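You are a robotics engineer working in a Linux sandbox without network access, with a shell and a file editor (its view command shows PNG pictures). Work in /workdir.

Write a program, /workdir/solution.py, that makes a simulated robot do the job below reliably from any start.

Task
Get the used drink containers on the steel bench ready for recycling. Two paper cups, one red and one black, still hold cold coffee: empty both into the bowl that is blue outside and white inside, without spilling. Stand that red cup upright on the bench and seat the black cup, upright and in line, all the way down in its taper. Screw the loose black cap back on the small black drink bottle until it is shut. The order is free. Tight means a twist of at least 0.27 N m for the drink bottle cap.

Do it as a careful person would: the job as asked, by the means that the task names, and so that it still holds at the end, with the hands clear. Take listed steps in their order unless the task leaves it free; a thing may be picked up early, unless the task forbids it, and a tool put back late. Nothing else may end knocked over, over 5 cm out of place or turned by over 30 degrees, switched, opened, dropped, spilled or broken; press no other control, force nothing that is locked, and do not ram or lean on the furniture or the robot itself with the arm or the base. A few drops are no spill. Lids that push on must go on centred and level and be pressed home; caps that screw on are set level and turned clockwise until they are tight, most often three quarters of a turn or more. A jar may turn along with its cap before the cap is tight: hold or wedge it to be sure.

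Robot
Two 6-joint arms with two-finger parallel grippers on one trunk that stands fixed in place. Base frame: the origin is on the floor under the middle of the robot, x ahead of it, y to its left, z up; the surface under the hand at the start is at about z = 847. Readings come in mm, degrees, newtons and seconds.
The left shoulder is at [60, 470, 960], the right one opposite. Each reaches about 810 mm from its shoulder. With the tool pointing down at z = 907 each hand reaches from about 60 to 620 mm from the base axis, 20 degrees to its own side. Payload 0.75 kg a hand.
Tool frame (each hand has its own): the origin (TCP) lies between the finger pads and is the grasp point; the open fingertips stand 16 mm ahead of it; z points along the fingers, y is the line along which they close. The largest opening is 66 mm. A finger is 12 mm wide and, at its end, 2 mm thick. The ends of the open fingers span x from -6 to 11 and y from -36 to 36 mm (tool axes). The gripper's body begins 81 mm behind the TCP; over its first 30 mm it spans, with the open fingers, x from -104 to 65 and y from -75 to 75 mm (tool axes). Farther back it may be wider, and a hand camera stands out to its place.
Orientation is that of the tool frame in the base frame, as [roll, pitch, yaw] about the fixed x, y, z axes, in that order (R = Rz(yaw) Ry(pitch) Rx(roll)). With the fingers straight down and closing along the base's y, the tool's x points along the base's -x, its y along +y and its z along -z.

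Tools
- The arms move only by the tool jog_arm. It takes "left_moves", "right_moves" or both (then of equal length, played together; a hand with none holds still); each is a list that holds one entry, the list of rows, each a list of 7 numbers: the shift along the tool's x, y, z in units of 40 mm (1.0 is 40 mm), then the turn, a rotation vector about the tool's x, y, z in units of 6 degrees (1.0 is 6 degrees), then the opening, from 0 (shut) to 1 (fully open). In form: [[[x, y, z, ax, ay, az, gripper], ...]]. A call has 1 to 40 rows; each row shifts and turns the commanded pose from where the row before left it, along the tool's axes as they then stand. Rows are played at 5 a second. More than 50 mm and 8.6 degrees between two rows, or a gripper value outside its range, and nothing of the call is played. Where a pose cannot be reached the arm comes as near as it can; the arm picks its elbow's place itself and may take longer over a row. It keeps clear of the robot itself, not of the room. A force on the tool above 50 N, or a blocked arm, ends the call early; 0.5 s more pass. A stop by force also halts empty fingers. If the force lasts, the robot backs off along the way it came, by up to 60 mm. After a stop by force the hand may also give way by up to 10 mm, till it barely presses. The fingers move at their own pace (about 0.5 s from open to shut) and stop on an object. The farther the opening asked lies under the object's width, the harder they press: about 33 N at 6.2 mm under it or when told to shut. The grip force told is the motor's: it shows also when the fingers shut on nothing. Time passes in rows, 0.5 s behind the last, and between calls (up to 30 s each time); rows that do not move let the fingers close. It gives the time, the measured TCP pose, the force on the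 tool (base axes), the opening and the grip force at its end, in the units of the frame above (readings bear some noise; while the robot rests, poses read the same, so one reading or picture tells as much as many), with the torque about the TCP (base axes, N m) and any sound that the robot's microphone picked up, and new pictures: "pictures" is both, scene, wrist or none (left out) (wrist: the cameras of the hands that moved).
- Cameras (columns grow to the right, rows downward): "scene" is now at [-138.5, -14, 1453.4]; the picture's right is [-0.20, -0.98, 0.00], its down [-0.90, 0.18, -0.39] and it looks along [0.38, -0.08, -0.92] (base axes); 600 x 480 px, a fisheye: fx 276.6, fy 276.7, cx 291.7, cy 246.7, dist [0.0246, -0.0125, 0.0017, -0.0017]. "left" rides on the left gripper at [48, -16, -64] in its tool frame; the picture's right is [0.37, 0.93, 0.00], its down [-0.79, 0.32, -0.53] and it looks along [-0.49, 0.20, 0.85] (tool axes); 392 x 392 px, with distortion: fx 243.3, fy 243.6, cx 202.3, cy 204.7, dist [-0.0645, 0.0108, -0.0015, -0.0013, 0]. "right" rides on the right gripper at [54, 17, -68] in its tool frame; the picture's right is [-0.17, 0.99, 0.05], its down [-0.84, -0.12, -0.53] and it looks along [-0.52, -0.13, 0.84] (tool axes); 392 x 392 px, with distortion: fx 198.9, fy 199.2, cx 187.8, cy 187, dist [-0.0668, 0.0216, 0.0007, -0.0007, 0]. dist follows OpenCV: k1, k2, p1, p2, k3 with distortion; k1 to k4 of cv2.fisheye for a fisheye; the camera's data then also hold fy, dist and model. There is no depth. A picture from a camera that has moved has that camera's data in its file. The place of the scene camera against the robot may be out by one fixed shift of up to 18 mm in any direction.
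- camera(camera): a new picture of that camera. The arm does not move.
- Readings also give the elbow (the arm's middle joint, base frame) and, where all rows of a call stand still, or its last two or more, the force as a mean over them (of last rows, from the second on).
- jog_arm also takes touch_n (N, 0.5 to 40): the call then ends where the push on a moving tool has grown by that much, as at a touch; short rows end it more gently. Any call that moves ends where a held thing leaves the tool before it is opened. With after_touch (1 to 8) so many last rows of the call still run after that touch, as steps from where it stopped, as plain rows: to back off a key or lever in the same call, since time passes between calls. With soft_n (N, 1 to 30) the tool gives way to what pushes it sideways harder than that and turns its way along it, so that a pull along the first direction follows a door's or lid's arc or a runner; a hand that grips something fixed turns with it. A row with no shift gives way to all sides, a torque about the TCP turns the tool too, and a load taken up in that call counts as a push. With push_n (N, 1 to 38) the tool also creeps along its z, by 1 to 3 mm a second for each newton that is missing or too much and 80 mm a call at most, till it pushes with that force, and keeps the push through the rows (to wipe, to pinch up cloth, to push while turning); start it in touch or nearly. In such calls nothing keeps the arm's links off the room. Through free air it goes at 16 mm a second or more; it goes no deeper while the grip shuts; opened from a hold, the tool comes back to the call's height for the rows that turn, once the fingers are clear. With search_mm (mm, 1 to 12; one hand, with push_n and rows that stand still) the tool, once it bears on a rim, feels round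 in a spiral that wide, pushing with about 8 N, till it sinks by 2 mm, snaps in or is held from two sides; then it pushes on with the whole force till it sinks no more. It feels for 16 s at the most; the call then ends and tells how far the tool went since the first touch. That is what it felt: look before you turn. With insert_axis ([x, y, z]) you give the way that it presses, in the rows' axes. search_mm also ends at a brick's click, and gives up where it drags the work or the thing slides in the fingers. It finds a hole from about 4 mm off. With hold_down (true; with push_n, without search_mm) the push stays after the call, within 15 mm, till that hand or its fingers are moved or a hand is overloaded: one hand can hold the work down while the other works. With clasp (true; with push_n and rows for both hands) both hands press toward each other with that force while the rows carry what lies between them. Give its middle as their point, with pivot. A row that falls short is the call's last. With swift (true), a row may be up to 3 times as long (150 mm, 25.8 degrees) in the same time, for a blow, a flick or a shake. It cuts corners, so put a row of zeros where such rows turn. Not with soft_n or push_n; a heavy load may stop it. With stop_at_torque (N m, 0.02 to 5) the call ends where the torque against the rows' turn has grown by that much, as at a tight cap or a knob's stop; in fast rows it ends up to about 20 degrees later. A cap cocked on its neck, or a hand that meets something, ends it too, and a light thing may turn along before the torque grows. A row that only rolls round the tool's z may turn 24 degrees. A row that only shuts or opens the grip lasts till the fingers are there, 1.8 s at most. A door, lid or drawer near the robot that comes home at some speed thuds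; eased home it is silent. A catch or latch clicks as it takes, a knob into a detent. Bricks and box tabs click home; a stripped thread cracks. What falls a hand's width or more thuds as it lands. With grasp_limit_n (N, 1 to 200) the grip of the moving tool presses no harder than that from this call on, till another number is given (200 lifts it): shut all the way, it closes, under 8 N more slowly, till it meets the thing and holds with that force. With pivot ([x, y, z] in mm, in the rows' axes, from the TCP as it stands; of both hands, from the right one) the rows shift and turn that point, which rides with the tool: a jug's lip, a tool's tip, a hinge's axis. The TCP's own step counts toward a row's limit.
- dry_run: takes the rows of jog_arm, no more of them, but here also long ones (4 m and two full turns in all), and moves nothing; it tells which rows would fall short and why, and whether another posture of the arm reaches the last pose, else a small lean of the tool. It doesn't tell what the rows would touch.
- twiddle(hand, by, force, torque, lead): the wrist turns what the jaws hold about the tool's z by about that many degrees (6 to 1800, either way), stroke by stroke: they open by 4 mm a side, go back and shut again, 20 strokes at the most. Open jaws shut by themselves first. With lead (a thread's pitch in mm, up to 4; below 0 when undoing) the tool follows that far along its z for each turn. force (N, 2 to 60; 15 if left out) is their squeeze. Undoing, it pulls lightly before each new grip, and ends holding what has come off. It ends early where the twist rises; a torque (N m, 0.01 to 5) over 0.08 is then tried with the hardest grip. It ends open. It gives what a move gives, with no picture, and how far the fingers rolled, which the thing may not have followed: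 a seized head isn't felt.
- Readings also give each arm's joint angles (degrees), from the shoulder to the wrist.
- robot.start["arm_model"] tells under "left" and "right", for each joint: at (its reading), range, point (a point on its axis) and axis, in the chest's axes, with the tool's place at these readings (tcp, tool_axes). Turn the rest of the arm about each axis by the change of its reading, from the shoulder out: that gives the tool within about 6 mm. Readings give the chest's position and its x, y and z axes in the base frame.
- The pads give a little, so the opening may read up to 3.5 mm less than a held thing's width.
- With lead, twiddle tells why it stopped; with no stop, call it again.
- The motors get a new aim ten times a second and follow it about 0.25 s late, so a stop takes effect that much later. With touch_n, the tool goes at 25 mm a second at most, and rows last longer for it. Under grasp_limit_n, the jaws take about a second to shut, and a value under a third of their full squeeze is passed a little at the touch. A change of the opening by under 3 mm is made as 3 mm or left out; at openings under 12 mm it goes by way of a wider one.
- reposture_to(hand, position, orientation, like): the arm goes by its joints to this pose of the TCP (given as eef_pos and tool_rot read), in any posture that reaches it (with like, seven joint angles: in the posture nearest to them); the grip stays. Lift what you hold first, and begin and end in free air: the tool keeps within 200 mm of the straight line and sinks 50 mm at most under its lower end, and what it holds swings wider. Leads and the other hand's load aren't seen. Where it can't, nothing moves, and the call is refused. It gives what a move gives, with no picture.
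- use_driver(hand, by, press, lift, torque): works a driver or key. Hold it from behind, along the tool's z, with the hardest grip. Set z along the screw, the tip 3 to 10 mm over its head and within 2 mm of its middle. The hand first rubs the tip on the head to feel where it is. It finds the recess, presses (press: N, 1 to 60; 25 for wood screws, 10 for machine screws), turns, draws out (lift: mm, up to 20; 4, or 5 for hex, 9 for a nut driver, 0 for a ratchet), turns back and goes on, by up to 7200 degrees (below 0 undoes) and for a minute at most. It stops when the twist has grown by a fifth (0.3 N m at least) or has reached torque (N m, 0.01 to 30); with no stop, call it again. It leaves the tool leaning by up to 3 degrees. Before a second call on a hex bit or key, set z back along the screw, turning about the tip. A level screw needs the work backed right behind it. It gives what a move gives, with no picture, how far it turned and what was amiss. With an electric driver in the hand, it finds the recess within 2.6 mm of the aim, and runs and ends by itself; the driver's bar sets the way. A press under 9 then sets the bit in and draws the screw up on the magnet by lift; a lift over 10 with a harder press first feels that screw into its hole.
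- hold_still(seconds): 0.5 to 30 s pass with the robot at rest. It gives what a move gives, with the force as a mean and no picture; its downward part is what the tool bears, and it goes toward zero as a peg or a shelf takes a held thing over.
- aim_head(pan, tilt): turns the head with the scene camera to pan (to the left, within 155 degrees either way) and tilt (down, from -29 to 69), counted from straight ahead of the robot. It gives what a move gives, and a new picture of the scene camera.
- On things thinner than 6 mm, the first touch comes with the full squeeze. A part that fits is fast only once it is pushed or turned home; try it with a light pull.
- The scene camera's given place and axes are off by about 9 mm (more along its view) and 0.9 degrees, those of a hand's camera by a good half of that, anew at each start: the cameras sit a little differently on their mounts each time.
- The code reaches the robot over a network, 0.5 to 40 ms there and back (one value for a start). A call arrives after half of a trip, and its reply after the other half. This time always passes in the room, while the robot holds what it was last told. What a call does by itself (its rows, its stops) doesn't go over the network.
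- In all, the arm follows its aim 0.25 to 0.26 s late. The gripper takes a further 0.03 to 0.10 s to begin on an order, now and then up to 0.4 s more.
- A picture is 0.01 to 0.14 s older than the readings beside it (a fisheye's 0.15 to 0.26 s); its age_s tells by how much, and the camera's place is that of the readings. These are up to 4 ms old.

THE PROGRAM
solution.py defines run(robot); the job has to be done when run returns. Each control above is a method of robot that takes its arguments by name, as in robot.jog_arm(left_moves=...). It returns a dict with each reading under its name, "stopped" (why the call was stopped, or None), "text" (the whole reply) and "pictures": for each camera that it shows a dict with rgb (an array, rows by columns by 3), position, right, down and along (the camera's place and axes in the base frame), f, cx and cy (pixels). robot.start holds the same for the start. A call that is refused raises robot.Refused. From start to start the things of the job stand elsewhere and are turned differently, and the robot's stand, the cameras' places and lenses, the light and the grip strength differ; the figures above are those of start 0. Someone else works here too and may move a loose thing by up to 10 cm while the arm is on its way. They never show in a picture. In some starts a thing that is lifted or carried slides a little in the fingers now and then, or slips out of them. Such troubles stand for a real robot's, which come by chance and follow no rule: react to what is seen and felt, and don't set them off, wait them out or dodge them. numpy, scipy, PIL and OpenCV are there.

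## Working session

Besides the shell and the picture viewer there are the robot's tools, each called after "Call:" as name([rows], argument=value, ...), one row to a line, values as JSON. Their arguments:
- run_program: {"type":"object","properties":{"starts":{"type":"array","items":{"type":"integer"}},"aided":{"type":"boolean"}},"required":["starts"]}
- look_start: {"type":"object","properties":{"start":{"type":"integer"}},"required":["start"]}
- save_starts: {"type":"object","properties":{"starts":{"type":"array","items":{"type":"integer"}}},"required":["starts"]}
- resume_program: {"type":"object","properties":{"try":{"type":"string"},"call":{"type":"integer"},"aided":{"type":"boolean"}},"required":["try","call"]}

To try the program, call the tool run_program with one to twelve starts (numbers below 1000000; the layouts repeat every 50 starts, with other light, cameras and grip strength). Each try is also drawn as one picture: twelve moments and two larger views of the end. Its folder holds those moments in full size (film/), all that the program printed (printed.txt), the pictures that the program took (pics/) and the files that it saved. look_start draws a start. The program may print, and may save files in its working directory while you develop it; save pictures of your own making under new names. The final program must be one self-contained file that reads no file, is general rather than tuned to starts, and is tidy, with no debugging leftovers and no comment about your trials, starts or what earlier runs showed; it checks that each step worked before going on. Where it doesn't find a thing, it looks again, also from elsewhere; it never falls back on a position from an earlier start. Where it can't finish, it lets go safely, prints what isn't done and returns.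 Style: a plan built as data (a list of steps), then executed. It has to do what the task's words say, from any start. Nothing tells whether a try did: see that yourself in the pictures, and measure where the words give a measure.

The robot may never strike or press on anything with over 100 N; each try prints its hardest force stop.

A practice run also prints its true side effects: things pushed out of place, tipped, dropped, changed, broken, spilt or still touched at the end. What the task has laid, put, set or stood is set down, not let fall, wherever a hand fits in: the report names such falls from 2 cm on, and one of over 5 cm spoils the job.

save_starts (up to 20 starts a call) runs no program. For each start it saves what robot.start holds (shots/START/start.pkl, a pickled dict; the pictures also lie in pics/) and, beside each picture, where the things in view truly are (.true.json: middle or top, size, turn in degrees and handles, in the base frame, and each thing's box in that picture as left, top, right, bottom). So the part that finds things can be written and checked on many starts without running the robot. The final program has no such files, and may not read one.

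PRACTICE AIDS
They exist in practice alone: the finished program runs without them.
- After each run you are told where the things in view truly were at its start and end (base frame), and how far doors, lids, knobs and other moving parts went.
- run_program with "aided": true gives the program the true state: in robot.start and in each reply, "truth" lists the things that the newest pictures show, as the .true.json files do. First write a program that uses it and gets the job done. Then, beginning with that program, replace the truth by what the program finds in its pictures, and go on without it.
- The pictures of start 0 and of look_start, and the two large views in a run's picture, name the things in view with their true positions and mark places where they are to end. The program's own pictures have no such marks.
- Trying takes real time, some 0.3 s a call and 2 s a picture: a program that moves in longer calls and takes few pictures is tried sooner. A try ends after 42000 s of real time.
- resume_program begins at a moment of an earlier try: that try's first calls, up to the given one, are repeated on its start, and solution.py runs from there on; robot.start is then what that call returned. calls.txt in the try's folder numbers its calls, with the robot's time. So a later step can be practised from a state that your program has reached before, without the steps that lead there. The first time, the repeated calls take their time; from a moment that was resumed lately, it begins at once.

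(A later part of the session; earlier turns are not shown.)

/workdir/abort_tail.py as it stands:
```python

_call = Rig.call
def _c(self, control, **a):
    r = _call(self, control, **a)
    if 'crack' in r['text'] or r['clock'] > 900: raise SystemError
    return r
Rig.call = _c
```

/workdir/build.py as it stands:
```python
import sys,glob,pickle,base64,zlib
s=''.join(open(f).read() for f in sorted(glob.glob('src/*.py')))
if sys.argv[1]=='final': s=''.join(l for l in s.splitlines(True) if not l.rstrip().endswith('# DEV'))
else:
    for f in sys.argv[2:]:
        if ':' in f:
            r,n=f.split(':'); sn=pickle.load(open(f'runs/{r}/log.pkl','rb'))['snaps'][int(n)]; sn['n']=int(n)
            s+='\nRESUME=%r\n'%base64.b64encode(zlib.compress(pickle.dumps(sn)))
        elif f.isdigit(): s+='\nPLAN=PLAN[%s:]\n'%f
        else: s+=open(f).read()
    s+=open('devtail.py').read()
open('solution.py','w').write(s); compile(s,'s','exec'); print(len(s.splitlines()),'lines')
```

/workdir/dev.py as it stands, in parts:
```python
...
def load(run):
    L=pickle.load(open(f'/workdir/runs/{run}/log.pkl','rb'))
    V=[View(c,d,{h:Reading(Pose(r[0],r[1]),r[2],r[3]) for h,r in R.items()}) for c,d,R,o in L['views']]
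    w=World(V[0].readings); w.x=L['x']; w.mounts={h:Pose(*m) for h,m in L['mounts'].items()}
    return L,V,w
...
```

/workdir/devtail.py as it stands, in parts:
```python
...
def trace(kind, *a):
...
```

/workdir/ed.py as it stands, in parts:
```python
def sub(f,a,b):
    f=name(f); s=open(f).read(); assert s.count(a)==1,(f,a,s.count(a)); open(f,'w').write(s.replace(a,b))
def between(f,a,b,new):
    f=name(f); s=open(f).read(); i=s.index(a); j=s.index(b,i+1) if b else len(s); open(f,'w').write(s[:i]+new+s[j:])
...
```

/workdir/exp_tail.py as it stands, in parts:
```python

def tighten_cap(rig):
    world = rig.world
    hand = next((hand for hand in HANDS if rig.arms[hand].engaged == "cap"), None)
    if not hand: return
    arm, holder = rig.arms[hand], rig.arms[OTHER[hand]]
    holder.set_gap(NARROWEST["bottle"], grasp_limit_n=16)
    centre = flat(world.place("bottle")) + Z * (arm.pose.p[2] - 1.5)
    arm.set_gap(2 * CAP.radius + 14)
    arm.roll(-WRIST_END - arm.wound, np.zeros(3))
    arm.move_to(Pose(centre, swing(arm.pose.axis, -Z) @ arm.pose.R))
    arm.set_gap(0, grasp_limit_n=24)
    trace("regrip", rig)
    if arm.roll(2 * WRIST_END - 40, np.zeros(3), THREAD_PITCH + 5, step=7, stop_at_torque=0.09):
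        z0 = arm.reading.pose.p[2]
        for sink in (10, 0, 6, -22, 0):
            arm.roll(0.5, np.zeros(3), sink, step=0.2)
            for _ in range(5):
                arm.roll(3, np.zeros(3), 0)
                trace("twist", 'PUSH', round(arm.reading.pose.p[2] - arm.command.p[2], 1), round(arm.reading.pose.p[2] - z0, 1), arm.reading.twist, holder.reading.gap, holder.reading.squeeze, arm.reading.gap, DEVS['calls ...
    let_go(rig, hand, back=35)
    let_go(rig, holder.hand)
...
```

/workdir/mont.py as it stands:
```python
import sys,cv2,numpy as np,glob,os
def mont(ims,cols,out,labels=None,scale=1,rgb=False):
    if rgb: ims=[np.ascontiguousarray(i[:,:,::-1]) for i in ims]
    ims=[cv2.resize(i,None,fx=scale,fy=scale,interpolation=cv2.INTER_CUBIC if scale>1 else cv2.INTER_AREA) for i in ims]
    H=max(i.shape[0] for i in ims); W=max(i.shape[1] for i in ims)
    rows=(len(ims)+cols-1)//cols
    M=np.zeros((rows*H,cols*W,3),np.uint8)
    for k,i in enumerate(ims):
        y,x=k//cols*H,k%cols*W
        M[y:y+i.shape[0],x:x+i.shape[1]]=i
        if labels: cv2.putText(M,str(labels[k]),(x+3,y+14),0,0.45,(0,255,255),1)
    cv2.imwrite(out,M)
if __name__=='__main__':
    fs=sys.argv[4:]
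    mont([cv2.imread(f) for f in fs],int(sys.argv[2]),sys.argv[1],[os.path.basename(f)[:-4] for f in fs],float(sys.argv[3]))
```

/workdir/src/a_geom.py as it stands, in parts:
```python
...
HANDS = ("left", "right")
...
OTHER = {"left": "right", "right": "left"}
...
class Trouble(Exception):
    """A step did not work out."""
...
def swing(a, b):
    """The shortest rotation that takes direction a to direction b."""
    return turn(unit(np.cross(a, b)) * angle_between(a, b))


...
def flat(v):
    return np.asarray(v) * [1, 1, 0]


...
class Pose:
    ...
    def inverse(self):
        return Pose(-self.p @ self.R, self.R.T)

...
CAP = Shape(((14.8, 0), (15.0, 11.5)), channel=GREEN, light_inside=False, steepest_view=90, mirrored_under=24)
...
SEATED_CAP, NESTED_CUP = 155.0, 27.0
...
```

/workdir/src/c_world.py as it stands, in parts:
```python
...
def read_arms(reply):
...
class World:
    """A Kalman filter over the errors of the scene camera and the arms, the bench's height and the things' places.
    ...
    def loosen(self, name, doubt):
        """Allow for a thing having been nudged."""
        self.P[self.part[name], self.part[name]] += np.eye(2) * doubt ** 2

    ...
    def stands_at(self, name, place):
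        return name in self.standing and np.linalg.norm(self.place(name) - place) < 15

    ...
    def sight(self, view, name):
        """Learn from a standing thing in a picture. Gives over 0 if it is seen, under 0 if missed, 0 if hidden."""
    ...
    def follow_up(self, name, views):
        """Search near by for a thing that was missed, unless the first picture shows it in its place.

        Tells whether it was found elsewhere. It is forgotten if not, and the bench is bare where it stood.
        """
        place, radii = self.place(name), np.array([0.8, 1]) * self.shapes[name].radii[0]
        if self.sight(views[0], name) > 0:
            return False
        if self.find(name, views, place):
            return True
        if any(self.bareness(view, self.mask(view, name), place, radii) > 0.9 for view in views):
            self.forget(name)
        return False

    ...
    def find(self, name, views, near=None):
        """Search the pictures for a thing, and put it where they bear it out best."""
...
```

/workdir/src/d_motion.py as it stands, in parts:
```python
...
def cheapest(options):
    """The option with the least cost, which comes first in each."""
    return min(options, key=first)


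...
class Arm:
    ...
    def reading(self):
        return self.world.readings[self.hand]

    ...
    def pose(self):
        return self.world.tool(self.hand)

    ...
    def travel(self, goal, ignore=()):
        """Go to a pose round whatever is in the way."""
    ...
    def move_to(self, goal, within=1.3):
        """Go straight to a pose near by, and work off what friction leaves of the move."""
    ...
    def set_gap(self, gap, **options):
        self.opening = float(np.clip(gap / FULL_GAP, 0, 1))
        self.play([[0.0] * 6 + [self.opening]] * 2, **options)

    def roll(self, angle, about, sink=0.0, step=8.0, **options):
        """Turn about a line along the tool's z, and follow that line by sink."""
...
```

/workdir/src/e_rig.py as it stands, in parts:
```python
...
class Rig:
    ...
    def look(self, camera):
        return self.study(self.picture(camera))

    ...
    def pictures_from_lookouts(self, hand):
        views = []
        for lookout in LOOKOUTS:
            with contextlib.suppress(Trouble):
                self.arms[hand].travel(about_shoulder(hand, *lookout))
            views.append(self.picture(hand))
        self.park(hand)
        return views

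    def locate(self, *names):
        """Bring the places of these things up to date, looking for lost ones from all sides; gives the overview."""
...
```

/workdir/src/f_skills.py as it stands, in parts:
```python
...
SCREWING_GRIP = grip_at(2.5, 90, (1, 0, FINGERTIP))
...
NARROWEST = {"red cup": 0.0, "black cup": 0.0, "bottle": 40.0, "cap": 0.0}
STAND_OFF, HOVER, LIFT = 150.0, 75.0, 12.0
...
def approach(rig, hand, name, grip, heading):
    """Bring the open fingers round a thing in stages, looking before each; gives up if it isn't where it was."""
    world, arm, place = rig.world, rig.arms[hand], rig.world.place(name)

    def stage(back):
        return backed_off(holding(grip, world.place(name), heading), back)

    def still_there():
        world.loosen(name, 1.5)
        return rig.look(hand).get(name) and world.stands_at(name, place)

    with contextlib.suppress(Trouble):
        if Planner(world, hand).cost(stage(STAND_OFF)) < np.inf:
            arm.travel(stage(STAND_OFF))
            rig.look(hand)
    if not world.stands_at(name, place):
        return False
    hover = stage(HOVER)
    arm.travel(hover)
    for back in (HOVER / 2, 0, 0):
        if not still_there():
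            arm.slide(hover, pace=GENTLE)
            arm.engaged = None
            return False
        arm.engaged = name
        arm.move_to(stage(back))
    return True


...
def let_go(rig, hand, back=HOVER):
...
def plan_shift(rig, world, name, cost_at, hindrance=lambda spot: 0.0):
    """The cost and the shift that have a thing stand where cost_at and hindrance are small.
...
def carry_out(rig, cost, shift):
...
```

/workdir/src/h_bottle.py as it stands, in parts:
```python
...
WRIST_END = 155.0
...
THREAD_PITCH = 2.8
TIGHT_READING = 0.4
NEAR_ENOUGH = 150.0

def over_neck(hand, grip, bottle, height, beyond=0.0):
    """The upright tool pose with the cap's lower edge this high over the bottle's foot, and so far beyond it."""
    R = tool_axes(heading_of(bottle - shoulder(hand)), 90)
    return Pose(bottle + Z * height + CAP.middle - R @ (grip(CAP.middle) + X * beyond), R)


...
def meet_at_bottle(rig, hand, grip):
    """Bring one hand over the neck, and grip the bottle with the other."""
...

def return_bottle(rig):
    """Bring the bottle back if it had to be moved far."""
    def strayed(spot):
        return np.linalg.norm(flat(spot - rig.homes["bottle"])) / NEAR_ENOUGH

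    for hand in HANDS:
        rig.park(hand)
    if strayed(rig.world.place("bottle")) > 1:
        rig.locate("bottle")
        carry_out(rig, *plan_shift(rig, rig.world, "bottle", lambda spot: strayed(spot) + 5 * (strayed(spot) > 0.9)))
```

View /workdir/tmp/a.png

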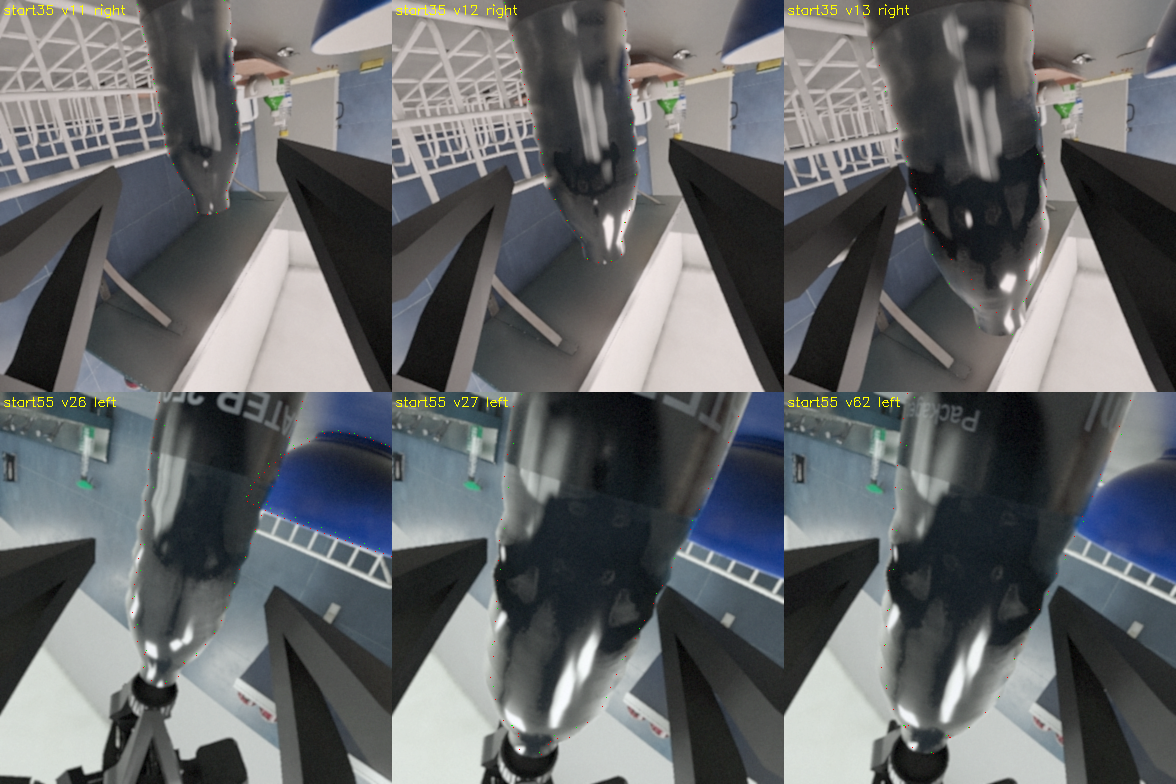

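```bash
cd /workdir && cat > regrips.py <<'E'
from dev import *
for r in sorted(sum([glob.glob(f'runs/{a}*') for a in sys.argv[1:]],[])):
    L=pickle.load(open(r+'/log.pkl','rb')); h=None
    for c,a,x in L['calls']:
        if 'stop_at_torque' in a and not h: h='left' if 'left_moves' in a else 'right'
    if not h: continue
    w=World(None); w.x=L['x']; S=[s for s in L['snaps'].values() if s['held'].get(h,[0])[0]=='cap'][-1]
    w.x=np.array(S['x']); g=Pose(*map(np.array,S['held'][h][1])); o=[]; last=None
    for c,a,x in L['calls']:
        if 'clock' in x: R=read_arms(x); continue
        T=[t for t in x['truth'] if 'drink' in t['name']]
        if len(T)<2: continue
        tool=w.tool(h,R); cap=np.array(T[1]['centre'],float)
        if a['kind']=='over': off=cap-tool(g(CAP.middle)); o=[]
        s=f"{a['kind'][:2]} {tool.inverse()(cap-off)} t{T[0]['tilt']}"
        if a['kind']=='twist': last=s
        elif a['kind']!='edge' and len(o)<3: o.append(s)
    print(r[5:],h[0],*o,last)
E
python3 regrips.py 030 031 032
```

```text
030_start18 r ov [ 1.1 -0.2 14.3] t0 tu [-0.1  0.5 14.0] t0 re [-4.6  0.8 11.5] t1 tw [-4.3 -0.4 11.4] t3
030_start19 r ov [ 1.1  0.0 12.2] t0 tu [ 0.5 -0.3 12.2] t1 re [-0.6 -0.4  9.5] t0 tw [ 0.7 -0.0 10.0] t0
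030_start23 r ov [-1.7 -0.1 13.1] t1 tu [-2.8 -0.4 12.7] t1 re [-0.5 -0.1 14.9] t1 tw [-0.2 -0.6 14.0] t0
030_start24 r ov [ 1.4 -0.1 11.2] t0 tu [ 0.8  0.5 10.7] t1 re [-0.9  0.2  7.2] t0 tw [-0.5  0.3  7.8] t0
030_start25 r ov [ 1.5 -0.0 12.8] t0 tu [-0.1 -1.1 13.0] t1 re [-0.7  0.5 10.7] t1 tw [ 1.0 -0.8 10.9] t1
030_start26 r ov [-0.7 -0.1 11.9] t0 tu [-0.6 -1.0 11.8] t1 re [-2.1 -0.0 11.7] t1 tw [-0.6  0.0 11.7] t0
030_start36 r ov [ 0.8 -0.1 12.6] t0 tu [ 0.2 -0.2 12.2] t2 re [ 0.1 -0.1 15.2] t2 tw [ 1.4  0.6 16.7] t1
030_start37 r ov [ 1.6 -0.1 11.5] t0 tu [ 0.5  0.2 10.7] t0 re [-0.7  1.0  9.2] t0 tw [ 0.0 -0.3  9.7] t1
030_start38 r ov [ 1.3 -0.2 13.1] t0 tu [-0.0 -0.4 13.3] t0 re [-2.3  0.1 11.6] t0 tw [-1.7 -0.8 11.6] t0
030_start39 r ov [ 1.3 -0.1 12.2] t0 tu [ 0.2 -0.9 12.5] t0 re [-2.2 -0.1 12.7] t0 tw [-0.2 -0.4 12.6] t1
030_start52 r ov [ 1.6 -0.1 11.1] t0 tu [ 1.0  0.0 10.9] t0 re [-0.9 -0.0 10.1] t0 tw [-0.8 -0.0 10.2] t0
030_start58 l ov [ 0.6  0.1 12.0] t0 tu [ 0.1  0.0 11.9] t0 re [-0.8 -0.2 10.1] t0 tw [0.1 0.1 9.6] t1
031_start0 r ov [ 1.2 -0.0 12.7] t0 tu [ 0.0 -0.5 12.6] t0 re [-2.6 -0.2 10.0] t0 tw [-1.5 -0.6  9.9] t0
031_start20 r ov [ 2.0 -0.1 15.3] t0 tu [-0.1  0.2 15.0] t0 re [-1.8  0.4 12.7] t0 tw [-0.5 -1.0 12.2] t1
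031_start28 r ov [ 1.1 -0.2 11.9] t0 tu [-0.6 -0.1 11.4] t1 re [-0.6  0.5 10.8] t1 tw [ 1.2 -0.5 10.8] t1
031_start29 r ov [ 1.7 -0.2 12.7] t0 tu [ 0.8  0.3 12.1] t1 re [0.5 0.8 9.6] t0 tw [ 0.5 -0.6  9.6] t0
031_start33 r ov [ 2.2 -0.0 11.7] t0 tu [ 1.4 -0.2 11.5] t0 re [-1.7  0.6 10.3] t0 tw [-0.9 -0.9  9.7] t0
031_start34 r ov [ 2.6  0.1 10.9] t0 tu [ 1.4 -0.1 10.4] t1 re [-1.9  0.8  8.0] t1 tw [ 0.6  0.7 11.5] t0
031_start55 r ov [ 0.9 -0.0 11.8] t0 tu [-0.5  0.3 11.9] t0 re [-2.4  0.2  9.0] t1 tw [-0.7 -0.4  8.4] t0
031_start59 l ov [ 1.3  0.3 11.3] t1 tu [ 1.4  0.2 10.6] t0 re [0.1 0.8 9.9] t0 tw [-0.5  0.3  9.8] t1
031_start61 l ov [ 1.5  0.1 11.9] t0 tu [ 0.1 -0.4 11.0] t1 re [-1.9 -0.1  9.9] t1 tw [-0.4 -0.1  9.7] t1
031_start64 r ov [ 1.7 -0.1 12.6] t0 tu [ 0.8  0.3 11.6] t0 re [ 0.3  0.6 10.6] t0 tw [ 0.9  0.1 10.9] t1
031_start71 r ov [ 2.1  0.0 11.4] t0 tu [ 1.3 -0.6 12.1] t1 re [-2.0  0.4  9.7] t1 tw [-0.2 -0.8  9.6] t1
032_start0 r ov [ 1.1 -0.1 11.3] t0 tu [-0.3 -0.9 10.2] t1 re [-0.3  1.1  9.0] t1 tw [-8.2 -0.6  7.8] t4
032_start27 r ov [ 1.6 -0.2 11.1] t0 tu [ 0.7 -0.6 11.2] t0 re [-0.8  0.8  8.6] t0 tw [-14.4  -0.3   8.5] t9
032_start34 r ov [ 1.0 -0.2 12.2] t0 tu [ 1.2 -0.3 11.1] t1 re [-3.7  0.4  9.1] t1 tw [-19.7   6.1  13.4] t14
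032_start35 r ov [ 1.2 -0.1 12.9] t0 tu [ 0.8 -0.3 13.0] t0 re [-1.5  0.4 10.3] t0 tw [-1.3  0.1 10.5] t3
032_start55 r ov [ 1.2 -0.0 10.3] t0 tu [-0.4 -0.7  9.9] t0 re [-0.2  1.6  8.3] t0 tw [-0.7 -0.3  7.5] t4
```

```bash
cd /workdir && cat > /tmp/e.py <<'E'
from ed import *
sub('c','''        """Search near by for a thing that was missed, unless the first picture shows it in its place.

        Tells whether it was found elsewhere. It is forgotten if not, and the bench is bare where it stood.
        """
        place, radii = self.place(name), np.array([0.8, 1]) * self.shapes[name].radii[0]
        if self.sight(views[0], name) > 0:
            return False
        if self.find(name, views, place):
''','''        """Whether a missed thing is in its place in the first picture, or found near by.

        If not, and the bench is bare where it stood, it is forgotten.
        """
        place, radii = self.place(name), np.array([0.8, 1]) * self.shapes[name].radii[0]
        if self.sight(views[0], name) > 0 or self.find(name, views, place):
''')
between('f','    def still_there():','    with contextlib.suppress','')
sub('f','''    hover = stage(HOVER)
    arm.travel(hover)
    for back in (HOVER / 2, 0, 0):
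        if not still_there():
''','''    hover, seen = stage(HOVER), False
    arm.travel(hover)
    for back in (HOVER / 2, 0, 0):
        world.loosen(name, 1.5)
        seen = rig.look(hand).get(name) or seen
        if not (seen and world.stands_at(name, place)):
''')
between('h','def tighten_cap(rig):','def return_bottle','''def return_to_cap(rig):
    """Steady the bottle, and bring open fingers round the cap that is on it; gives their hand."""
    world = rig.world
    rig.locate("bottle")
    cost, shift, hand = cheapest(
        (*plan_shift(rig, world, "bottle", functools.partial(capping_cost, world, hand)), hand) for hand in HANDS)
    carry_out(rig, cost, shift)
    arm = rig.arms[hand]
    arm.set_gap(2 * CAP.radius + 18)
    meet_at_bottle(rig, hand, SCREWING_GRIP)
    arm.engaged = "cap"
    arm.move_to(over_neck(hand, SCREWING_GRIP, world.place("bottle"), SEATED_CAP))
    return hand


def twist_home(arm):
    """Turn on in small steps, pushing the bottle onto the bench so that it turns along less; tells if it got tight."""
    gap, twists = arm.reading.gap, []
    arm.roll(1, CAP_AXIS, BEARING_DOWN, step=0.4)
    while len(twists) < 20 and max(twists, default=0) < FIRM_TWIST and arm.reading.gap > gap - 1.3:
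        arm.roll(2, CAP_AXIS)
        twists.append(arm.reading.twist)
        trace("twist", arm.wound, arm.reading.twist, arm.reading.gap, arm.rig)  # DEV
    arm.roll(-1, CAP_AXIS, 3 - BEARING_DOWN, step=0.5)
    return max(twists, default=0) >= FIRM_TWIST or sum(twist > ENOUGH_TWIST for twist in twists) >= 3


def tighten_cap(rig):
    """Turn the cap, stroke by stroke, until the wrist reads a twist well over what counts as tight."""
    hand = next((hand for hand in HANDS if rig.arms[hand].engaged == "cap"), None) or return_to_cap(rig)
    arm, holder = rig.arms[hand], rig.arms[OTHER[hand]]
    holder.set_gap(NARROWEST["bottle"], grasp_limit_n=16)
    centre = flat(rig.world.place("bottle")) + Z * (arm.pose.p[2] - 1)
    for squeeze in (20, 26, 32):
        arm.set_gap(2 * CAP.radius + 14)
        arm.roll(-WRIST_END - arm.wound, np.zeros(3))
        plumb = swing(arm.pose.axis, -Z) @ arm.pose.R
        arm.move_to(Pose(centre - plumb @ CAP_AXIS, plumb))
        arm.set_gap(0, grasp_limit_n=squeeze)
        trace("regrip", rig)  # DEV
        if abs(arm.reading.gap - 2 * CAP.radius) > 3.5:
            raise Trouble("the fingers missed the cap")
        if arm.roll(2 * WRIST_END - 35, CAP_AXIS, THREAD_PITCH + 5, step=7, stop_at_torque=0.09) and twist_home(arm):
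            let_go(rig, hand, back=35)
            let_go(rig, holder.hand)
            return
    raise Trouble("the cap doesn't get tight")


''')
sub('h','TIGHT_READING = 0.4\n','CAP_AXIS = X * 2.5\nBEARING_DOWN = 10.0\nFIRM_TWIST, ENOUGH_TWIST = 0.42, 0.33\n')
E
PYTHONPATH=. python3 /tmp/e.py; grep -n "^CAP \|^CAP=\|^BOTTLE\|^CUP " -A2 src/a_geom.py | cut -c1-170
cp exp_moves.py exp_tail.py; python3 build.py dev exp_tail.py abort_tail.py; timeout 500 python3 t_dry.py 2>&1 | tail -8 | cut -c1-200
```

```text
237:CUP = Shape(((19.0, 0), (28.1, 56.1)), channel=GREEN, light_inside=True, steepest_view=66, gives=THIN_WALLED)
238-BOWL = Shape(((29, 0), (47, 16), (62, 35), (70.8, 52), (73.5, 67.6)),
239-             channel=RED, light_inside=True, steepest_view=54, vagueness=3.0)
240:BOTTLE = Shape(((20.5, 0), (23.5, 5), (23.4, 50), (21.9, 100), (22.6, 117), (18.3, 135), (11.3, 150), (10.9, 162)),
241-               channel=GREEN, light_inside=False, steepest_view=84, gives=THIN_WALLED, swings=(0,))
242:CAP = Shape(((14.8, 0), (15.0, 11.5)), channel=GREEN, light_inside=False, steepest_view=90, mirrored_under=24)
243-MOUTH = replace(CAP, profile=((11.25, 0), (11.25, 0.5)))
244-SEATED_CAP, NESTED_CUP = 155.0, 27.0
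1963 lines
52 0s 16r  , line 1076, in study   File "<string>", line 632, in sight   File "<string>", line 627, in expected   File "<string>", line 553, in camera AttributeError: 'NoneType' object has no attribut
59 0s 33r  , line 1076, in study   File "<string>", line 632, in sight   File "<string>", line 627, in expected   File "<string>", line 553, in camera AttributeError: 'NoneType' object has no attribut
60 0s 12r  , line 1076, in study   File "<string>", line 632, in sight   File "<string>", line 627, in expected   File "<string>", line 553, in camera AttributeError: 'NoneType' object has no attribut
62 0s 33r  , line 1076, in study   File "<string>", line 632, in sight   File "<string>", line 627, in expected   File "<string>", line 553, in camera AttributeError: 'NoneType' object has no attribut
63 0s 12r  , line 1076, in study   File "<string>", line 632, in sight   File "<string>", line 627, in expected   File "<string>", line 553, in camera AttributeError: 'NoneType' object has no attribut
65 0s 13r  , line 1076, in study   File "<string>", line 632, in sight   File "<string>", line 627, in expected   File "<string>", line 553, in camera AttributeError: 'NoneType' object has no attribut
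66 0s 16r  , line 1076, in study   File "<string>", line 632, in sight   File "<string>", line 627, in expected   File "<string>", line 553, in camera AttributeError: 'NoneType' object has no attribut
67 0s 12r  , line 1076, in study   File "<string>", line 632, in sight   File "<string>", line 627, in expected   File "<string>", line 553, in camera AttributeError: 'NoneType' object has no attribut
```

```bash
cd /workdir && cat t_dry.py
```

```text
# kinematic dry run of the whole plan with perfect perception, on really surveyed worlds (tmp/rack.pkl)
from dev import *
import dev, traceback
dev.friction_lead=lambda *a:0
D={d[0][9:]:d for d in pickle.load(open('tmp/rack.pkl','rb'))}
class Fake:
    class Refused(Exception): pass
    def __init__(s,st):
        s.start=geo.start(st); R=read_arms(s.start); s.pose={h:R[h].pose for h in HANDS}; s.gap={h:66 for h in HANDS}; s.rows=0; s.calls=0; s.tw=0
    def reply(s,stop=None):
        r=dict(stopped=stop,text='')
        for h in HANDS:
            q=solve_joints(h,s.pose[h]); assert q is not None and abs(q[5])<175 and abs(q[3])<175 and q[4]<126,q
            r.update({h+'_eef_pos':s.pose[h].p,h+'_tool_rot':Rotation.from_matrix(s.pose[h].R).as_euler('xyz',degrees=True),h+'_joint angles':np.insert(q,2,0),h+'_finger_gap':s.gap[h],h+'_finger_force':3,h+'_moment':Z*.5})
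        return r
    def jog_arm(s,**k):
        h='left' if 'left_moves' in k else 'right'; s.calls+=1
        for r in k[h+'_moves'][0]:
            q0=solve_joints(h,s.pose[h]); s.pose[h]=s.pose[h]@Pose(np.array(r[:3])*40,turn(np.array(r[3:6])*6)); s.rows+=1; s.reply()
            assert np.abs(solve_joints(h,s.pose[h])-q0).max()<30,'jump'
            e=s.rig.arms[h].engaged; s.gap[h]=max(66*r[6],1.9*SHAPES[e].radius if e else 0)
        return s.reply('torque' if k.get('stop_at_torque')==.09 else None)
    def reposture_to(s,**k): return s.reply()
    hold_still=reposture_to
NB=Rig.note_bare_spots
def job(a):
    key,moved=(a.split('/')+[None])[:2]; st=int(key)%50
    EV.clear(); t=time.time(); F=Fake(st); out=[]; r,d,R,snap,rack=D[key]
    def survey(g):
        F.rig=g; W=g.world
        for h in HANDS: g.park(h)
        v=View('scene',d,{h:Reading(Pose(x[0],x[1]),x[2],x[3]) for h,x in R.items()})
        at(dict(snaps={0:snap}),W,0); g.homes={n:W.place(n) for n in SHAPES}; W.find_rack(v); NB(g,v)
        g.bare_spots+=[p for p in grid(np.arange(250,700,25),np.arange(-350,351,25),[W.bench]) if any(np.linalg.norm(p-g.homes[n])<30 for n in ('red cup','cap','bottle'))]
        if moved is not None:
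            G=np.random.default_rng(st*100+int(moved)); n=list(SHAPES)[int(moved)%5]
            for _ in range(100):
                p=W.place(n)+turn(Z*G.uniform(0,360))@X*G.uniform(50,100)
                if W.from_rack(p+Z)>SHAPES[n].radius+10 and all(np.linalg.norm(p-W.place(o))>SHAPES[o].radius+SHAPES[n].radius+15 for o in W.standing if o!=n): W.put(n,p,1); out.append(f'[{n} {(p-g.homes[n])[:2].round()}]'); break
    Rig.note_bare_spots=lambda g,o:0; PLAN[0].action=survey; Rig.picture=lambda g,c:None; World.study=lambda w,v:list(w.standing); World.sight_in_hand=lambda w,v,n,g:g
    World.sight_mouth=lambda w,v,p:p; World.rim_spacing=lambda w,v:27; World.shows_coffee=lambda *a:False
    def touch(arm,pose,most,lag=0): arm.slide(pose.shifted(-Z*{10:5,4:0,22:12}[most])); return True
    dev.lower_to_touch=touch; dev.print=lambda *a:out.append(a[0][:90]) if 'All' not in a[0] and a[0][:90] not in out else 0
    try: run(F)
    except Exception: out.append(traceback.format_exc()[-200:].replace(chr(10),' '))
    o=[f'{e[2][:3]}>{e[3][0]}({e[4][0]:.0f},{e[4][1]:.0f}) {e[1]:.1f}' if e[0]=='shift' else f'put{e[2]:.1f}' if e[0]=='put' else f'pour {e[1][0]}{e[2]:.1f}/{e[3][2]:.0f}' for e in EV if e[0]=='shift' and e[3] or e[0] in('put','pour')]
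    return f'{a} {time.time()-t:.0f}s {F.rows}r '+' '.join(dict.fromkeys(o))+' '+' | '.join(out)
if __name__=='__main__':
    from multiprocessing import Pool
    for o in Pool(2).imap(job,sys.argv[1:] or list(D)): print(o,flush=True)
```

```bash
cd /workdir && sed -i 's/World.study=lambda w,v:list(w.standing)/Rig.study=lambda g,v:dict.fromkeys(g.world.standing,True)/' t_dry.py && timeout 560 python3 t_dry.py 2>&1 | cut -c1-150
```

```text
1 24s 1212r pour r1.7/50 put0.2 bot>r(350,-125) 3.1 bot>r(550,-225) 1.9 
27 36s 1125r pour l1.1/58 put0.2 bot>r(300,-75) 2.8 
8 18s 1160r pour l2.2/43 put0.4 pour l2.1/43 bot>r(450,-150) 6.3 cap>r(525,-200) 3.2 
30 49s 1280r pour l1.1/58 put0.2 bot>r(300,-75) 2.7 bot>r(525,-200) 1.9 
35 44s 1264r pour r0.9/58 put0.3 pour l1.7/50 bot>r(300,-75) 3.1 bot>r(575,-150) 2.1 
11 28s 1269r pour l1.0/58 put0.5 pour l0.9/58 bot>l(350,150) 4.0 bot>l(525,0) 2.1 
2 15s 1039r pour l1.8/50 put0.2 bot>r(400,-150) 4.2 
22 40s 1269r pour l1.1/58 put0.4 bot>r(250,-100) 2.7 bot>r(550,-225) 2.1 
3 54s 1194r pour l0.9/58 put0.5 bot>r(325,-100) 4.8 cap>r(425,-175) 2.3 
4 38s 1243r pour r1.7/50 put0.8 pour l1.1/58 bot>r(325,-100) 2.8 bot>r(450,-225) 1.9 
5 49s 1226r pour r1.5/50 put0.4 bla>l(375,50) 2.3 pour r1.4/58 bot>r(400,-150) 5.5 cap>r(475,-250) 2.2 
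6 39s 1078r pour l1.0/58 put0.2 cap>r(375,-175) 1.9 
9 30s 1362r pour l2.2/43 put0.4 bot>r(400,175) 6.9 cap>r(425,75) 2.8 bot>r(675,-175) 3.0 
14 19s 1189r pour r3.1/43 put0.3 pour r2.9/43 bot>r(375,-100) 3.0 bot>r(525,-200) 1.9 
21 41s 1198r pour r1.9/50 put0.5 pour l3.4/43 bot>r(375,-100) 3.8 bot>r(500,-275) 1.9 
31 43s 1228r pour l1.8/50 put0.2 bot>r(325,-75) 3.3 bot>r(525,-200) 1.9 
32 49s 1110r pour r1.4/58 put0.3 pour l1.8/50 bot>r(300,-125) 3.1 
7 34s 1257r pour l2.7/43 put0.4 pour l2.6/43 bot>r(350,-75) 4.4 bot>r(575,-150) 2.0 
52 18s 1041r pour l1.8/50 put0.2 pour l1.7/50 bot>r(400,-150) 4.2 
59 25s 1382r pour l2.7/43 put0.8 bot>r(425,175) 7.7 cap>r(450,50) 3.1 bot>r(675,-175) 3.3 
60 25s 1246r pour r1.7/58 put0.7 pour r1.7/50 bot>r(300,-125) 3.3 bot>r(575,-175) 2.1 
62 43s 1322r pour l1.0/58 put0.3 bot>r(325,-150) 3.2 bot>r(525,-175) 1.9 
63 30s 1222r pour r1.3/58 put0.4 pour r1.2/58 bot>r(275,-75) 3.5 bot>r(600,-225) 2.2 
65 28s 1138r pour l1.1/58 put0.6 pour l1.2/58 bot>r(350,-200) 3.3 bot>r(525,-250) 1.8 
66 37s 1219r pour r2.2/43 put0.4 pour l1.8/50 bot>r(325,-125) 3.0 bot>r(600,-150) 2.0 
67 38s 1260r pour l1.3/58 put0.8 bot>r(275,-100) 2.6 bot>r(500,-275) 2.0 
```

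```bash
cd /workdir && python3 build.py dev exp_tail.py abort_tail.py && grep -c "EXP moved" solution.py && grep -c twist_home solution.py
```

```text
1963 lines
1
2
```

Call:
run_program(starts=[57,34,59,35,51,58,60,63,65,66,72,82], aided=true)

```text
start 57: the program ran to its end; ended at 546 s after 351 calls; force stops 0; side effects: none; picture: runs/033_start57/film.png
truly, at the start (base frame, mm): used paper cup middle [411.0, -1.0, 881.0], turned -54.0 degrees; used bowl middle [592.0, -1.0, 885.0], turned -85.0 degrees; steel bench top top [730.0, 446.0, 851.0], turned -95.0 degrees; used paper cup middle [373.0, 134.0, 881.0], turned 51.0 degrees; empty drink bottle middle [592.0, -137.0, 932.0], turned -99.0 degrees; drink bottle cap middle [437.0, -108.0, 857.0], turned -67.0 degrees
truly, at the end (base frame, mm): used paper cup middle [381.0, 3.0, 881.0], turned -55.0 degrees; used bowl middle [592.0, -1.0, 885.0], turned -85.0 degrees; steel bench top top [730.0, 446.0, 851.0], turned -95.0 degrees; used paper cup middle [381.0, 3.0, 908.0], turned 59.0 degrees; empty drink bottle middle [584.0, -151.0, 932.0], turned -102.0 degrees; drink bottle cap middle [584.0, -151.0, 1011.0], turned -86.0 degrees
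truly, parts that move: steel bench drawer slides from 0 (shut) to 605 (open) mm: 0 at the start, 0 to 0 on the way, 0 at the end
Trying to set the cap on the bottle: the things can't be brought within reach
Trying to set the cap on the bottle: the cap slipped out of the right hand
All steps are done.

start 34: the program ran to its end; ended at 372 s after 226 calls; force stops 0; side effects: litter bottle tipped; litter bottle was pushed out of place; picture: runs/033_start34/film.png
truly, at the start (base frame, mm): used paper cup middle [370.0, -148.0, 873.0], turned 147.0 degrees; used bowl middle [552.0, 81.0, 878.0], turned 102.0 degrees; steel bench top top [616.0, 451.0, 844.0], turned -84.0 degrees; used paper cup middle [375.0, 158.0, 873.0], turned -6.0 degrees; empty drink bottle middle [540.0, -210.0, 925.0], turned -45.0 degrees; drink bottle cap middle [444.0, -166.0, 850.0], turned -103.0 degrees; used fork middle [526.0, 286.0, 854.0], turned -97.0 degrees
truly, at the end (base frame, mm): used paper cup middle [368.0, 22.0, 873.0], turned -165.0 degrees; used bowl middle [552.0, 81.0, 878.0], turned 102.0 degrees; steel bench top top [616.0, 451.0, 844.0], turned -84.0 degrees; used paper cup middle [368.0, 22.0, 900.0], turned -28.0 degrees; empty drink bottle middle [436.0, -88.0, 868.0], turned -12.0 degrees; drink bottle cap middle [382.0, -166.0, 850.0], turned -131.0 degrees; used fork middle [526.0, 286.0, 854.0], turned -97.0 degrees
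truly, parts that move: steel bench drawer slides from 0 (shut) to 605 (open) mm: 0 at the start, 0 to 0 on the way, 0 at the end; dryer start button slides from 0 (shut) to 4 (open) mm: -0 at the start, -0 to -0 on the way, -0 at the end
Trying to set the cap on the bottle: the right hand doesn't see the bottle where it should be
Trying to set the cap on the bottle: the bottle is nowhere to be seen
Trying to set the cap on the bottle: the bottle is nowhere to be seen
Trying to set the cap on the bottle: the bottle is nowhere to be seen
Not done: set the cap on the bottle; tighten the cap

start 59: the program ran to its end; ended at 535 s after 363 calls; force stops 0; side effects: none; picture: runs/033_start59/film.png
truly, at the start (base frame, mm): used paper cup middle [437.0, 59.0, 889.0], turned 104.0 degrees; used bowl middle [661.0, 136.0, 894.0], turned 160.0 degrees; steel bench top top [721.0, 500.0, 860.0], turned -87.0 degrees; used paper cup middle [426.0, 167.0, 889.0], turned -59.0 degrees; empty drink bottle middle [722.0, -173.0, 941.0], turned -76.0 degrees; drink bottle cap middle [515.0, -112.0, 866.0], turned -36.0 degrees
truly, at the end (base frame, mm): used paper cup middle [521.0, 21.0, 889.0], turned 91.0 degrees; used bowl middle [661.0, 136.0, 894.0], turned 160.0 degrees; steel bench top top [721.0, 500.0, 860.0], turned -87.0 degrees; used paper cup middle [521.0, 21.0, 916.0], turned -158.0 degrees; empty drink bottle middle [649.0, -174.0, 941.0], turned -165.0 degrees
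truly, parts that move: steel bench drawer slides from 0 (shut) to 605 (open) mm: 0 at the start, 0 to 0 on the way, 0 at the end; dryer start button slides from 0 (shut) to 4 (open) mm: -0 at the start, -0 to -0 on the way, -0 at the end
Trying to set the cap on the bottle: the cap slipped out of the left hand
All steps are done.

start 35: the program ran to its end; ended at 619 s after 381 calls; force stops 0; side effects: none; picture: runs/033_start35/film.png
truly, at the start (base frame, mm): used paper cup middle [284.0, 48.0, 877.0], turned -81.0 degrees; used bowl middle [442.0, -62.0, 882.0], turned -67.0 degrees; steel bench top top [620.0, 395.0, 848.0], turned -92.0 degrees; used paper cup middle [376.0, 280.0, 877.0], turned 179.0 degrees; empty drink bottle middle [568.0, -153.0, 929.0], turned -87.0 degrees; drink bottle cap middle [356.0, -178.0, 854.0], turned -127.0 degrees; used fork middle [520.0, 327.0, 859.0], turned -115.0 degrees
truly, at the end (base frame, mm): used paper cup middle [286.0, 48.0, 877.0], turned -81.0 degrees; used bowl middle [442.0, -62.0, 882.0], turned -67.0 degrees; steel bench top top [620.0, 395.0, 848.0], turned -92.0 degrees; used paper cup middle [286.0, 48.0, 905.0], turned 29.0 degrees; empty drink bottle middle [550.0, -154.0, 929.0], turned -80.0 degrees; used fork middle [520.0, 327.0, 859.0], turned -115.0 degrees; drink bottle cap middle [550.0, -154.0, 1007.0], turned 134.0 degrees
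truly, parts that move: steel bench drawer slides from 0 (shut) to 605 (open) mm: 0 at the start, 0 to 0 on the way, 0 at the end; dryer start button slides from 0 (shut) to 4 (open) mm: -0 at the start, -0 to -0 on the way, -0 at the end
Trying to set the cap on the bottle: the bottle's mouth can't be seen
Trying to set the cap on the bottle: the cap slipped out of the right hand
All steps are done.

start 51: the program ran to its end; ended at 484 s after 324 calls; force stops 0; side effects: none; picture: runs/033_start51/film.png
truly, at the start (base frame, mm): used paper cup middle [411.0, -175.0, 876.0], turned -163.0 degrees; used bowl middle [578.0, -50.0, 881.0], turned -165.0 degrees; steel bench top top [612.0, 367.0, 847.0], turned -84.0 degrees; used paper cup middle [319.0, 200.0, 876.0], turned 97.0 degrees; empty drink bottle middle [544.0, -228.0, 928.0], turned -96.0 degrees; drink bottle cap middle [422.0, -254.0, 853.0], turned -54.0 degrees; pump bottle of dish soap pump middle [671.0, 601.0, 1006.0], slid to -0.0 (shut 0.0, open 13.0); used fork middle [490.0, 278.0, 858.0], turned -53.0 degrees; lid middle [668.0, 695.0, 1057.0], turned -84.0 degrees
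truly, at the end (base frame, mm): used paper cup middle [413.0, -172.0, 876.0], turned -161.0 degrees; used bowl middle [578.0, -50.0, 881.0], turned -165.0 degrees; steel bench top top [612.0, 367.0, 847.0], turned -84.0 degrees; used paper cup middle [413.0, -172.0, 904.0], turned 15.0 degrees; empty drink bottle middle [550.0, -229.0, 928.0], turned -98.0 degrees; drink bottle cap middle [550.0, -229.0, 1006.0], turned 26.0 degrees; used fork middle [490.0, 278.0, 858.0], turned -53.0 degrees; pump bottle of dish soap pump middle [671.0, 601.0, 1006.0], slid to -0.0 (shut 0.0, open 13.0)
truly, parts that move: pump bottle of dish soap pump slides from 0 (shut) to 13 (open) mm: -0 at the start, -0 to -0 on the way, -0 at the end; steel bench drawer slides from 0 (shut) to 605 (open) mm: 0 at the start, 0 to 0 on the way, 0 at the end
Trying to set the cap on the bottle: the cap slipped out of the right hand
All steps are done.

start 58: the program ran to its end; ended at 555 s after 374 calls; force stops 0; side effects: none; picture: runs/033_start58/film.png
truly, at the start (base frame, mm): used paper cup middle [434.0, -6.0, 886.0], turned 177.0 degrees; used bowl middle [588.0, 49.0, 890.0], turned -69.0 degrees; steel bench top top [706.0, 490.0, 856.0], turned -84.0 degrees; used paper cup middle [403.0, 159.0, 886.0], turned -34.0 degrees; empty drink bottle middle [459.0, -149.0, 937.0], turned 67.0 degrees; drink bottle cap middle [537.0, -120.0, 862.0], turned -72.0 degrees
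truly, at the end (base frame, mm): used paper cup middle [449.0, -52.0, 886.0], turned 165.0 degrees; used bowl middle [588.0, 49.0, 890.0], turned -69.0 degrees; steel bench top top [706.0, 490.0, 856.0], turned -84.0 degrees; used paper cup middle [449.0, -53.0, 913.0], turned -11.0 degrees; empty drink bottle middle [476.0, -145.0, 937.0], turned 62.0 degrees; drink bottle cap middle [476.0, -145.0, 1016.0], turned -54.0 degrees; used fork middle [525.0, 314.0, 867.0], turned -48.0 degrees
truly, parts that move: steel bench drawer slides from 0 (shut) to 605 (open) mm: 0 at the start, 0 to 0 on the way, 0 at the end
Trying to set the cap on the bottle: the cap slipped out of the right hand
All steps are done.

start 60: the program ran to its end; ended at 477 s after 300 calls; force stops 0; side effects: none; picture: runs/033_start60/film.png
truly, at the start (base frame, mm): used paper cup middle [308.0, -138.0, 872.0], turned -11.0 degrees; used bowl middle [556.0, -20.0, 876.0], turned -110.0 degrees; steel bench top top [658.0, 370.0, 842.0], turned -94.0 degrees; used paper cup middle [415.0, -19.0, 872.0], turned -2.0 degrees; empty drink bottle middle [588.0, -178.0, 923.0], turned -98.0 degrees; drink bottle cap middle [383.0, -207.0, 848.0], turned -60.0 degrees
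truly, at the end (base frame, mm): used paper cup middle [431.0, -269.0, 872.0], turned -38.0 degrees; used bowl middle [556.0, -20.0, 876.0], turned -110.0 degrees; steel bench top top [658.0, 370.0, 842.0], turned -94.0 degrees; used paper cup middle [431.0, -269.0, 899.0], turned 75.0 degrees; empty drink bottle middle [581.0, -170.0, 923.0], turned 144.0 degrees; drink bottle cap middle [581.0, -170.0, 1002.0], turned -124.0 degrees
truly, parts that move: steel bench drawer slides from 0 (shut) to 605 (open) mm: 0 at the start, 0 to 0 on the way, 0 at the end; dryer start button slides from 0 (shut) to 4 (open) mm: -0 at the start, -0 to -0 on the way, -0 at the end
Trying to set the cap on the bottle: the cap slipped out of the right hand
All steps are done.

start 63: the program ran to its end; ended at 529 s after 340 calls; force stops 0; side effects: none; picture: runs/033_start63/film.png
truly, at the start (base frame, mm): used paper cup middle [312.0, -62.0, 887.0], turned 83.0 degrees; used bowl middle [531.0, -49.0, 892.0], turned 83.0 degrees; steel bench top top [618.0, 431.0, 858.0], turned -87.0 degrees; used paper cup middle [334.0, 62.0, 887.0], turned 81.0 degrees; empty drink bottle middle [619.0, -241.0, 939.0], turned 1.0 degrees; drink bottle cap middle [390.0, -169.0, 864.0], turned -74.0 degrees; used fork middle [495.0, 288.0, 869.0], turned -72.0 degrees
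truly, at the end (base frame, mm): used paper cup middle [412.0, -103.0, 887.0], turned -38.0 degrees; used bowl middle [531.0, -49.0, 892.0], turned 83.0 degrees; steel bench top top [618.0, 431.0, 858.0], turned -87.0 degrees; used paper cup middle [412.0, -103.0, 915.0], turned -36.0 degrees; empty drink bottle middle [619.0, -231.0, 939.0], turned 1.0 degrees; used fork middle [495.0, 288.0, 869.0], turned -72.0 degrees; drink bottle cap middle [619.0, -231.0, 1017.0], turned -1.0 degrees
truly, parts that move: steel bench drawer slides from 0 (shut) to 605 (open) mm: 0 at the start, 0 to 0 on the way, 0 at the end; dryer start button slides from 0 (shut) to 4 (open) mm: -0 at the start, -0 to -0 on the way, -0 at the end
All steps are done.

start 65: the program ran to its end; ended at 429 s after 283 calls; force stops 0; side effects: none; picture: runs/033_start65/film.png
truly, at the start (base frame, mm): used paper cup middle [362.0, -140.0, 887.0], turned -159.0 degrees; used bowl middle [514.0, 55.0, 892.0], turned 99.0 degrees; steel bench top top [727.0, 402.0, 858.0], turned -96.0 degrees; used paper cup middle [355.0, 72.0, 887.0], turned 63.0 degrees; empty drink bottle middle [521.0, -251.0, 939.0], turned -59.0 degrees; drink bottle cap middle [437.0, -158.0, 864.0], turned -70.0 degrees
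truly, at the end (base frame, mm): used paper cup middle [372.0, -53.0, 887.0], turned -123.0 degrees; used bowl middle [514.0, 55.0, 892.0], turned 99.0 degrees; steel bench top top [727.0, 402.0, 858.0], turned -96.0 degrees; used paper cup middle [372.0, -53.0, 916.0], turned 36.0 degrees; empty drink bottle middle [524.0, -248.0, 939.0], turned -59.0 degrees; drink bottle cap middle [524.0, -248.0, 1017.0], turned -26.0 degrees
truly, parts that move: steel bench drawer slides from 0 (shut) to 605 (open) mm: 0 at the start, 0 to 0 on the way, 0 at the end
Trying to set the cap on the bottle: the cap slipped out of the right hand
All steps are done.

start 66: the program ran to its end; ended at 491 s after 332 calls; force stops 0; side effects: none; picture: runs/033_start66/film.png
truly, at the start (base frame, mm): used paper cup middle [417.0, -89.0, 874.0], turned -69.0 degrees; used bowl middle [553.0, 11.0, 879.0], turned 22.0 degrees; steel bench top top [639.0, 407.0, 845.0], turned -89.0 degrees; used paper cup middle [387.0, 253.0, 874.0], turned 152.0 degrees; empty drink bottle middle [615.0, -149.0, 926.0], turned 68.0 degrees; drink bottle cap middle [413.0, -183.0, 851.0], turned -115.0 degrees
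truly, at the end (base frame, mm): used paper cup middle [361.0, 32.0, 874.0], turned -101.0 degrees; used bowl middle [553.0, 11.0, 879.0], turned 22.0 degrees; steel bench top top [639.0, 407.0, 845.0], turned -89.0 degrees; used paper cup middle [361.0, 32.0, 902.0], turned 144.0 degrees; empty drink bottle middle [623.0, -146.0, 926.0], turned -64.0 degrees; used fork middle [531.0, 306.0, 856.0], turned -53.0 degrees
truly, parts that move: steel bench drawer slides from 0 (shut) to 605 (open) mm: 0 at the start, 0 to 0 on the way, 0 at the end; pump bottle of dish soap pump slides from 0 (shut) to 13 (open) mm: -0 at the start, -0 to -0 on the way, -0 at the end
All steps are done.

start 72: the program ran to its end; ended at 508 s after 306 calls; force stops 0; side effects: none; picture: runs/033_start72/film.png
truly, at the start (base frame, mm): used paper cup middle [288.0, -96.0, 886.0], turned 161.0 degrees; used bowl middle [511.0, 65.0, 891.0], turned -97.0 degrees; steel bench top top [647.0, 446.0, 857.0], turned -94.0 degrees; used paper cup middle [326.0, 157.0, 886.0], turned 4.0 degrees; empty drink bottle middle [558.0, -215.0, 938.0], turned 24.0 degrees; drink bottle cap middle [358.0, -117.0, 863.0], turned -123.0 degrees; used fork middle [521.0, 271.0, 868.0], turned -87.0 degrees
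truly, at the end (base frame, mm): used paper cup middle [304.0, 25.0, 886.0], turned 148.0 degrees; used bowl middle [511.0, 65.0, 891.0], turned -97.0 degrees; steel bench top top [647.0, 446.0, 857.0], turned -94.0 degrees; used paper cup middle [304.0, 25.0, 914.0], turned 0.0 degrees; empty drink bottle middle [556.0, -233.0, 938.0], turned 11.0 degrees; drink bottle cap middle [556.0, -233.0, 1016.0], turned 168.0 degrees; used fork middle [521.0, 271.0, 868.0], turned -87.0 degrees
truly, parts that move: steel bench drawer slides from 0 (shut) to 605 (open) mm: 0 at the start, 0 to 0 on the way, 0 at the end; dryer start button slides from 0 (shut) to 4 (open) mm: -0 at the start, -0 to -0 on the way, -0 at the end
All steps are done.

start 82: the program ran to its end; ended at 456 s after 310 calls; force stops 0; side effects: none; picture: runs/033_start82/film.png
truly, at the start (base frame, mm): used paper cup middle [372.0, -37.0, 887.0], turned -6.0 degrees; used bowl middle [519.0, -20.0, 892.0], turned 166.0 degrees; steel bench top top [652.0, 393.0, 858.0], turned -92.0 degrees; used paper cup middle [431.0, 179.0, 887.0], turned -70.0 degrees; empty drink bottle middle [386.0, -257.0, 939.0], turned -135.0 degrees; drink bottle cap middle [376.0, -180.0, 864.0], turned -110.0 degrees; used fork middle [478.0, 264.0, 869.0], turned -45.0 degrees
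truly, at the end (base frame, mm): used paper cup middle [353.0, -4.0, 887.0], turned 6.0 degrees; used bowl middle [519.0, -20.0, 892.0], turned 166.0 degrees; steel bench top top [652.0, 393.0, 858.0], turned -92.0 degrees; used paper cup middle [353.0, -4.0, 915.0], turned -108.0 degrees; empty drink bottle middle [402.0, -253.0, 939.0], turned -151.0 degrees; drink bottle cap middle [402.0, -253.0, 1017.0], turned -8.0 degrees; used fork middle [478.0, 264.0, 869.0], turned -45.0 degrees
truly, parts that move: steel bench drawer slides from 0 (shut) to 605 (open) mm: 0 at the start, 0 to 0 on the way, 0 at the end
All steps are done.
```

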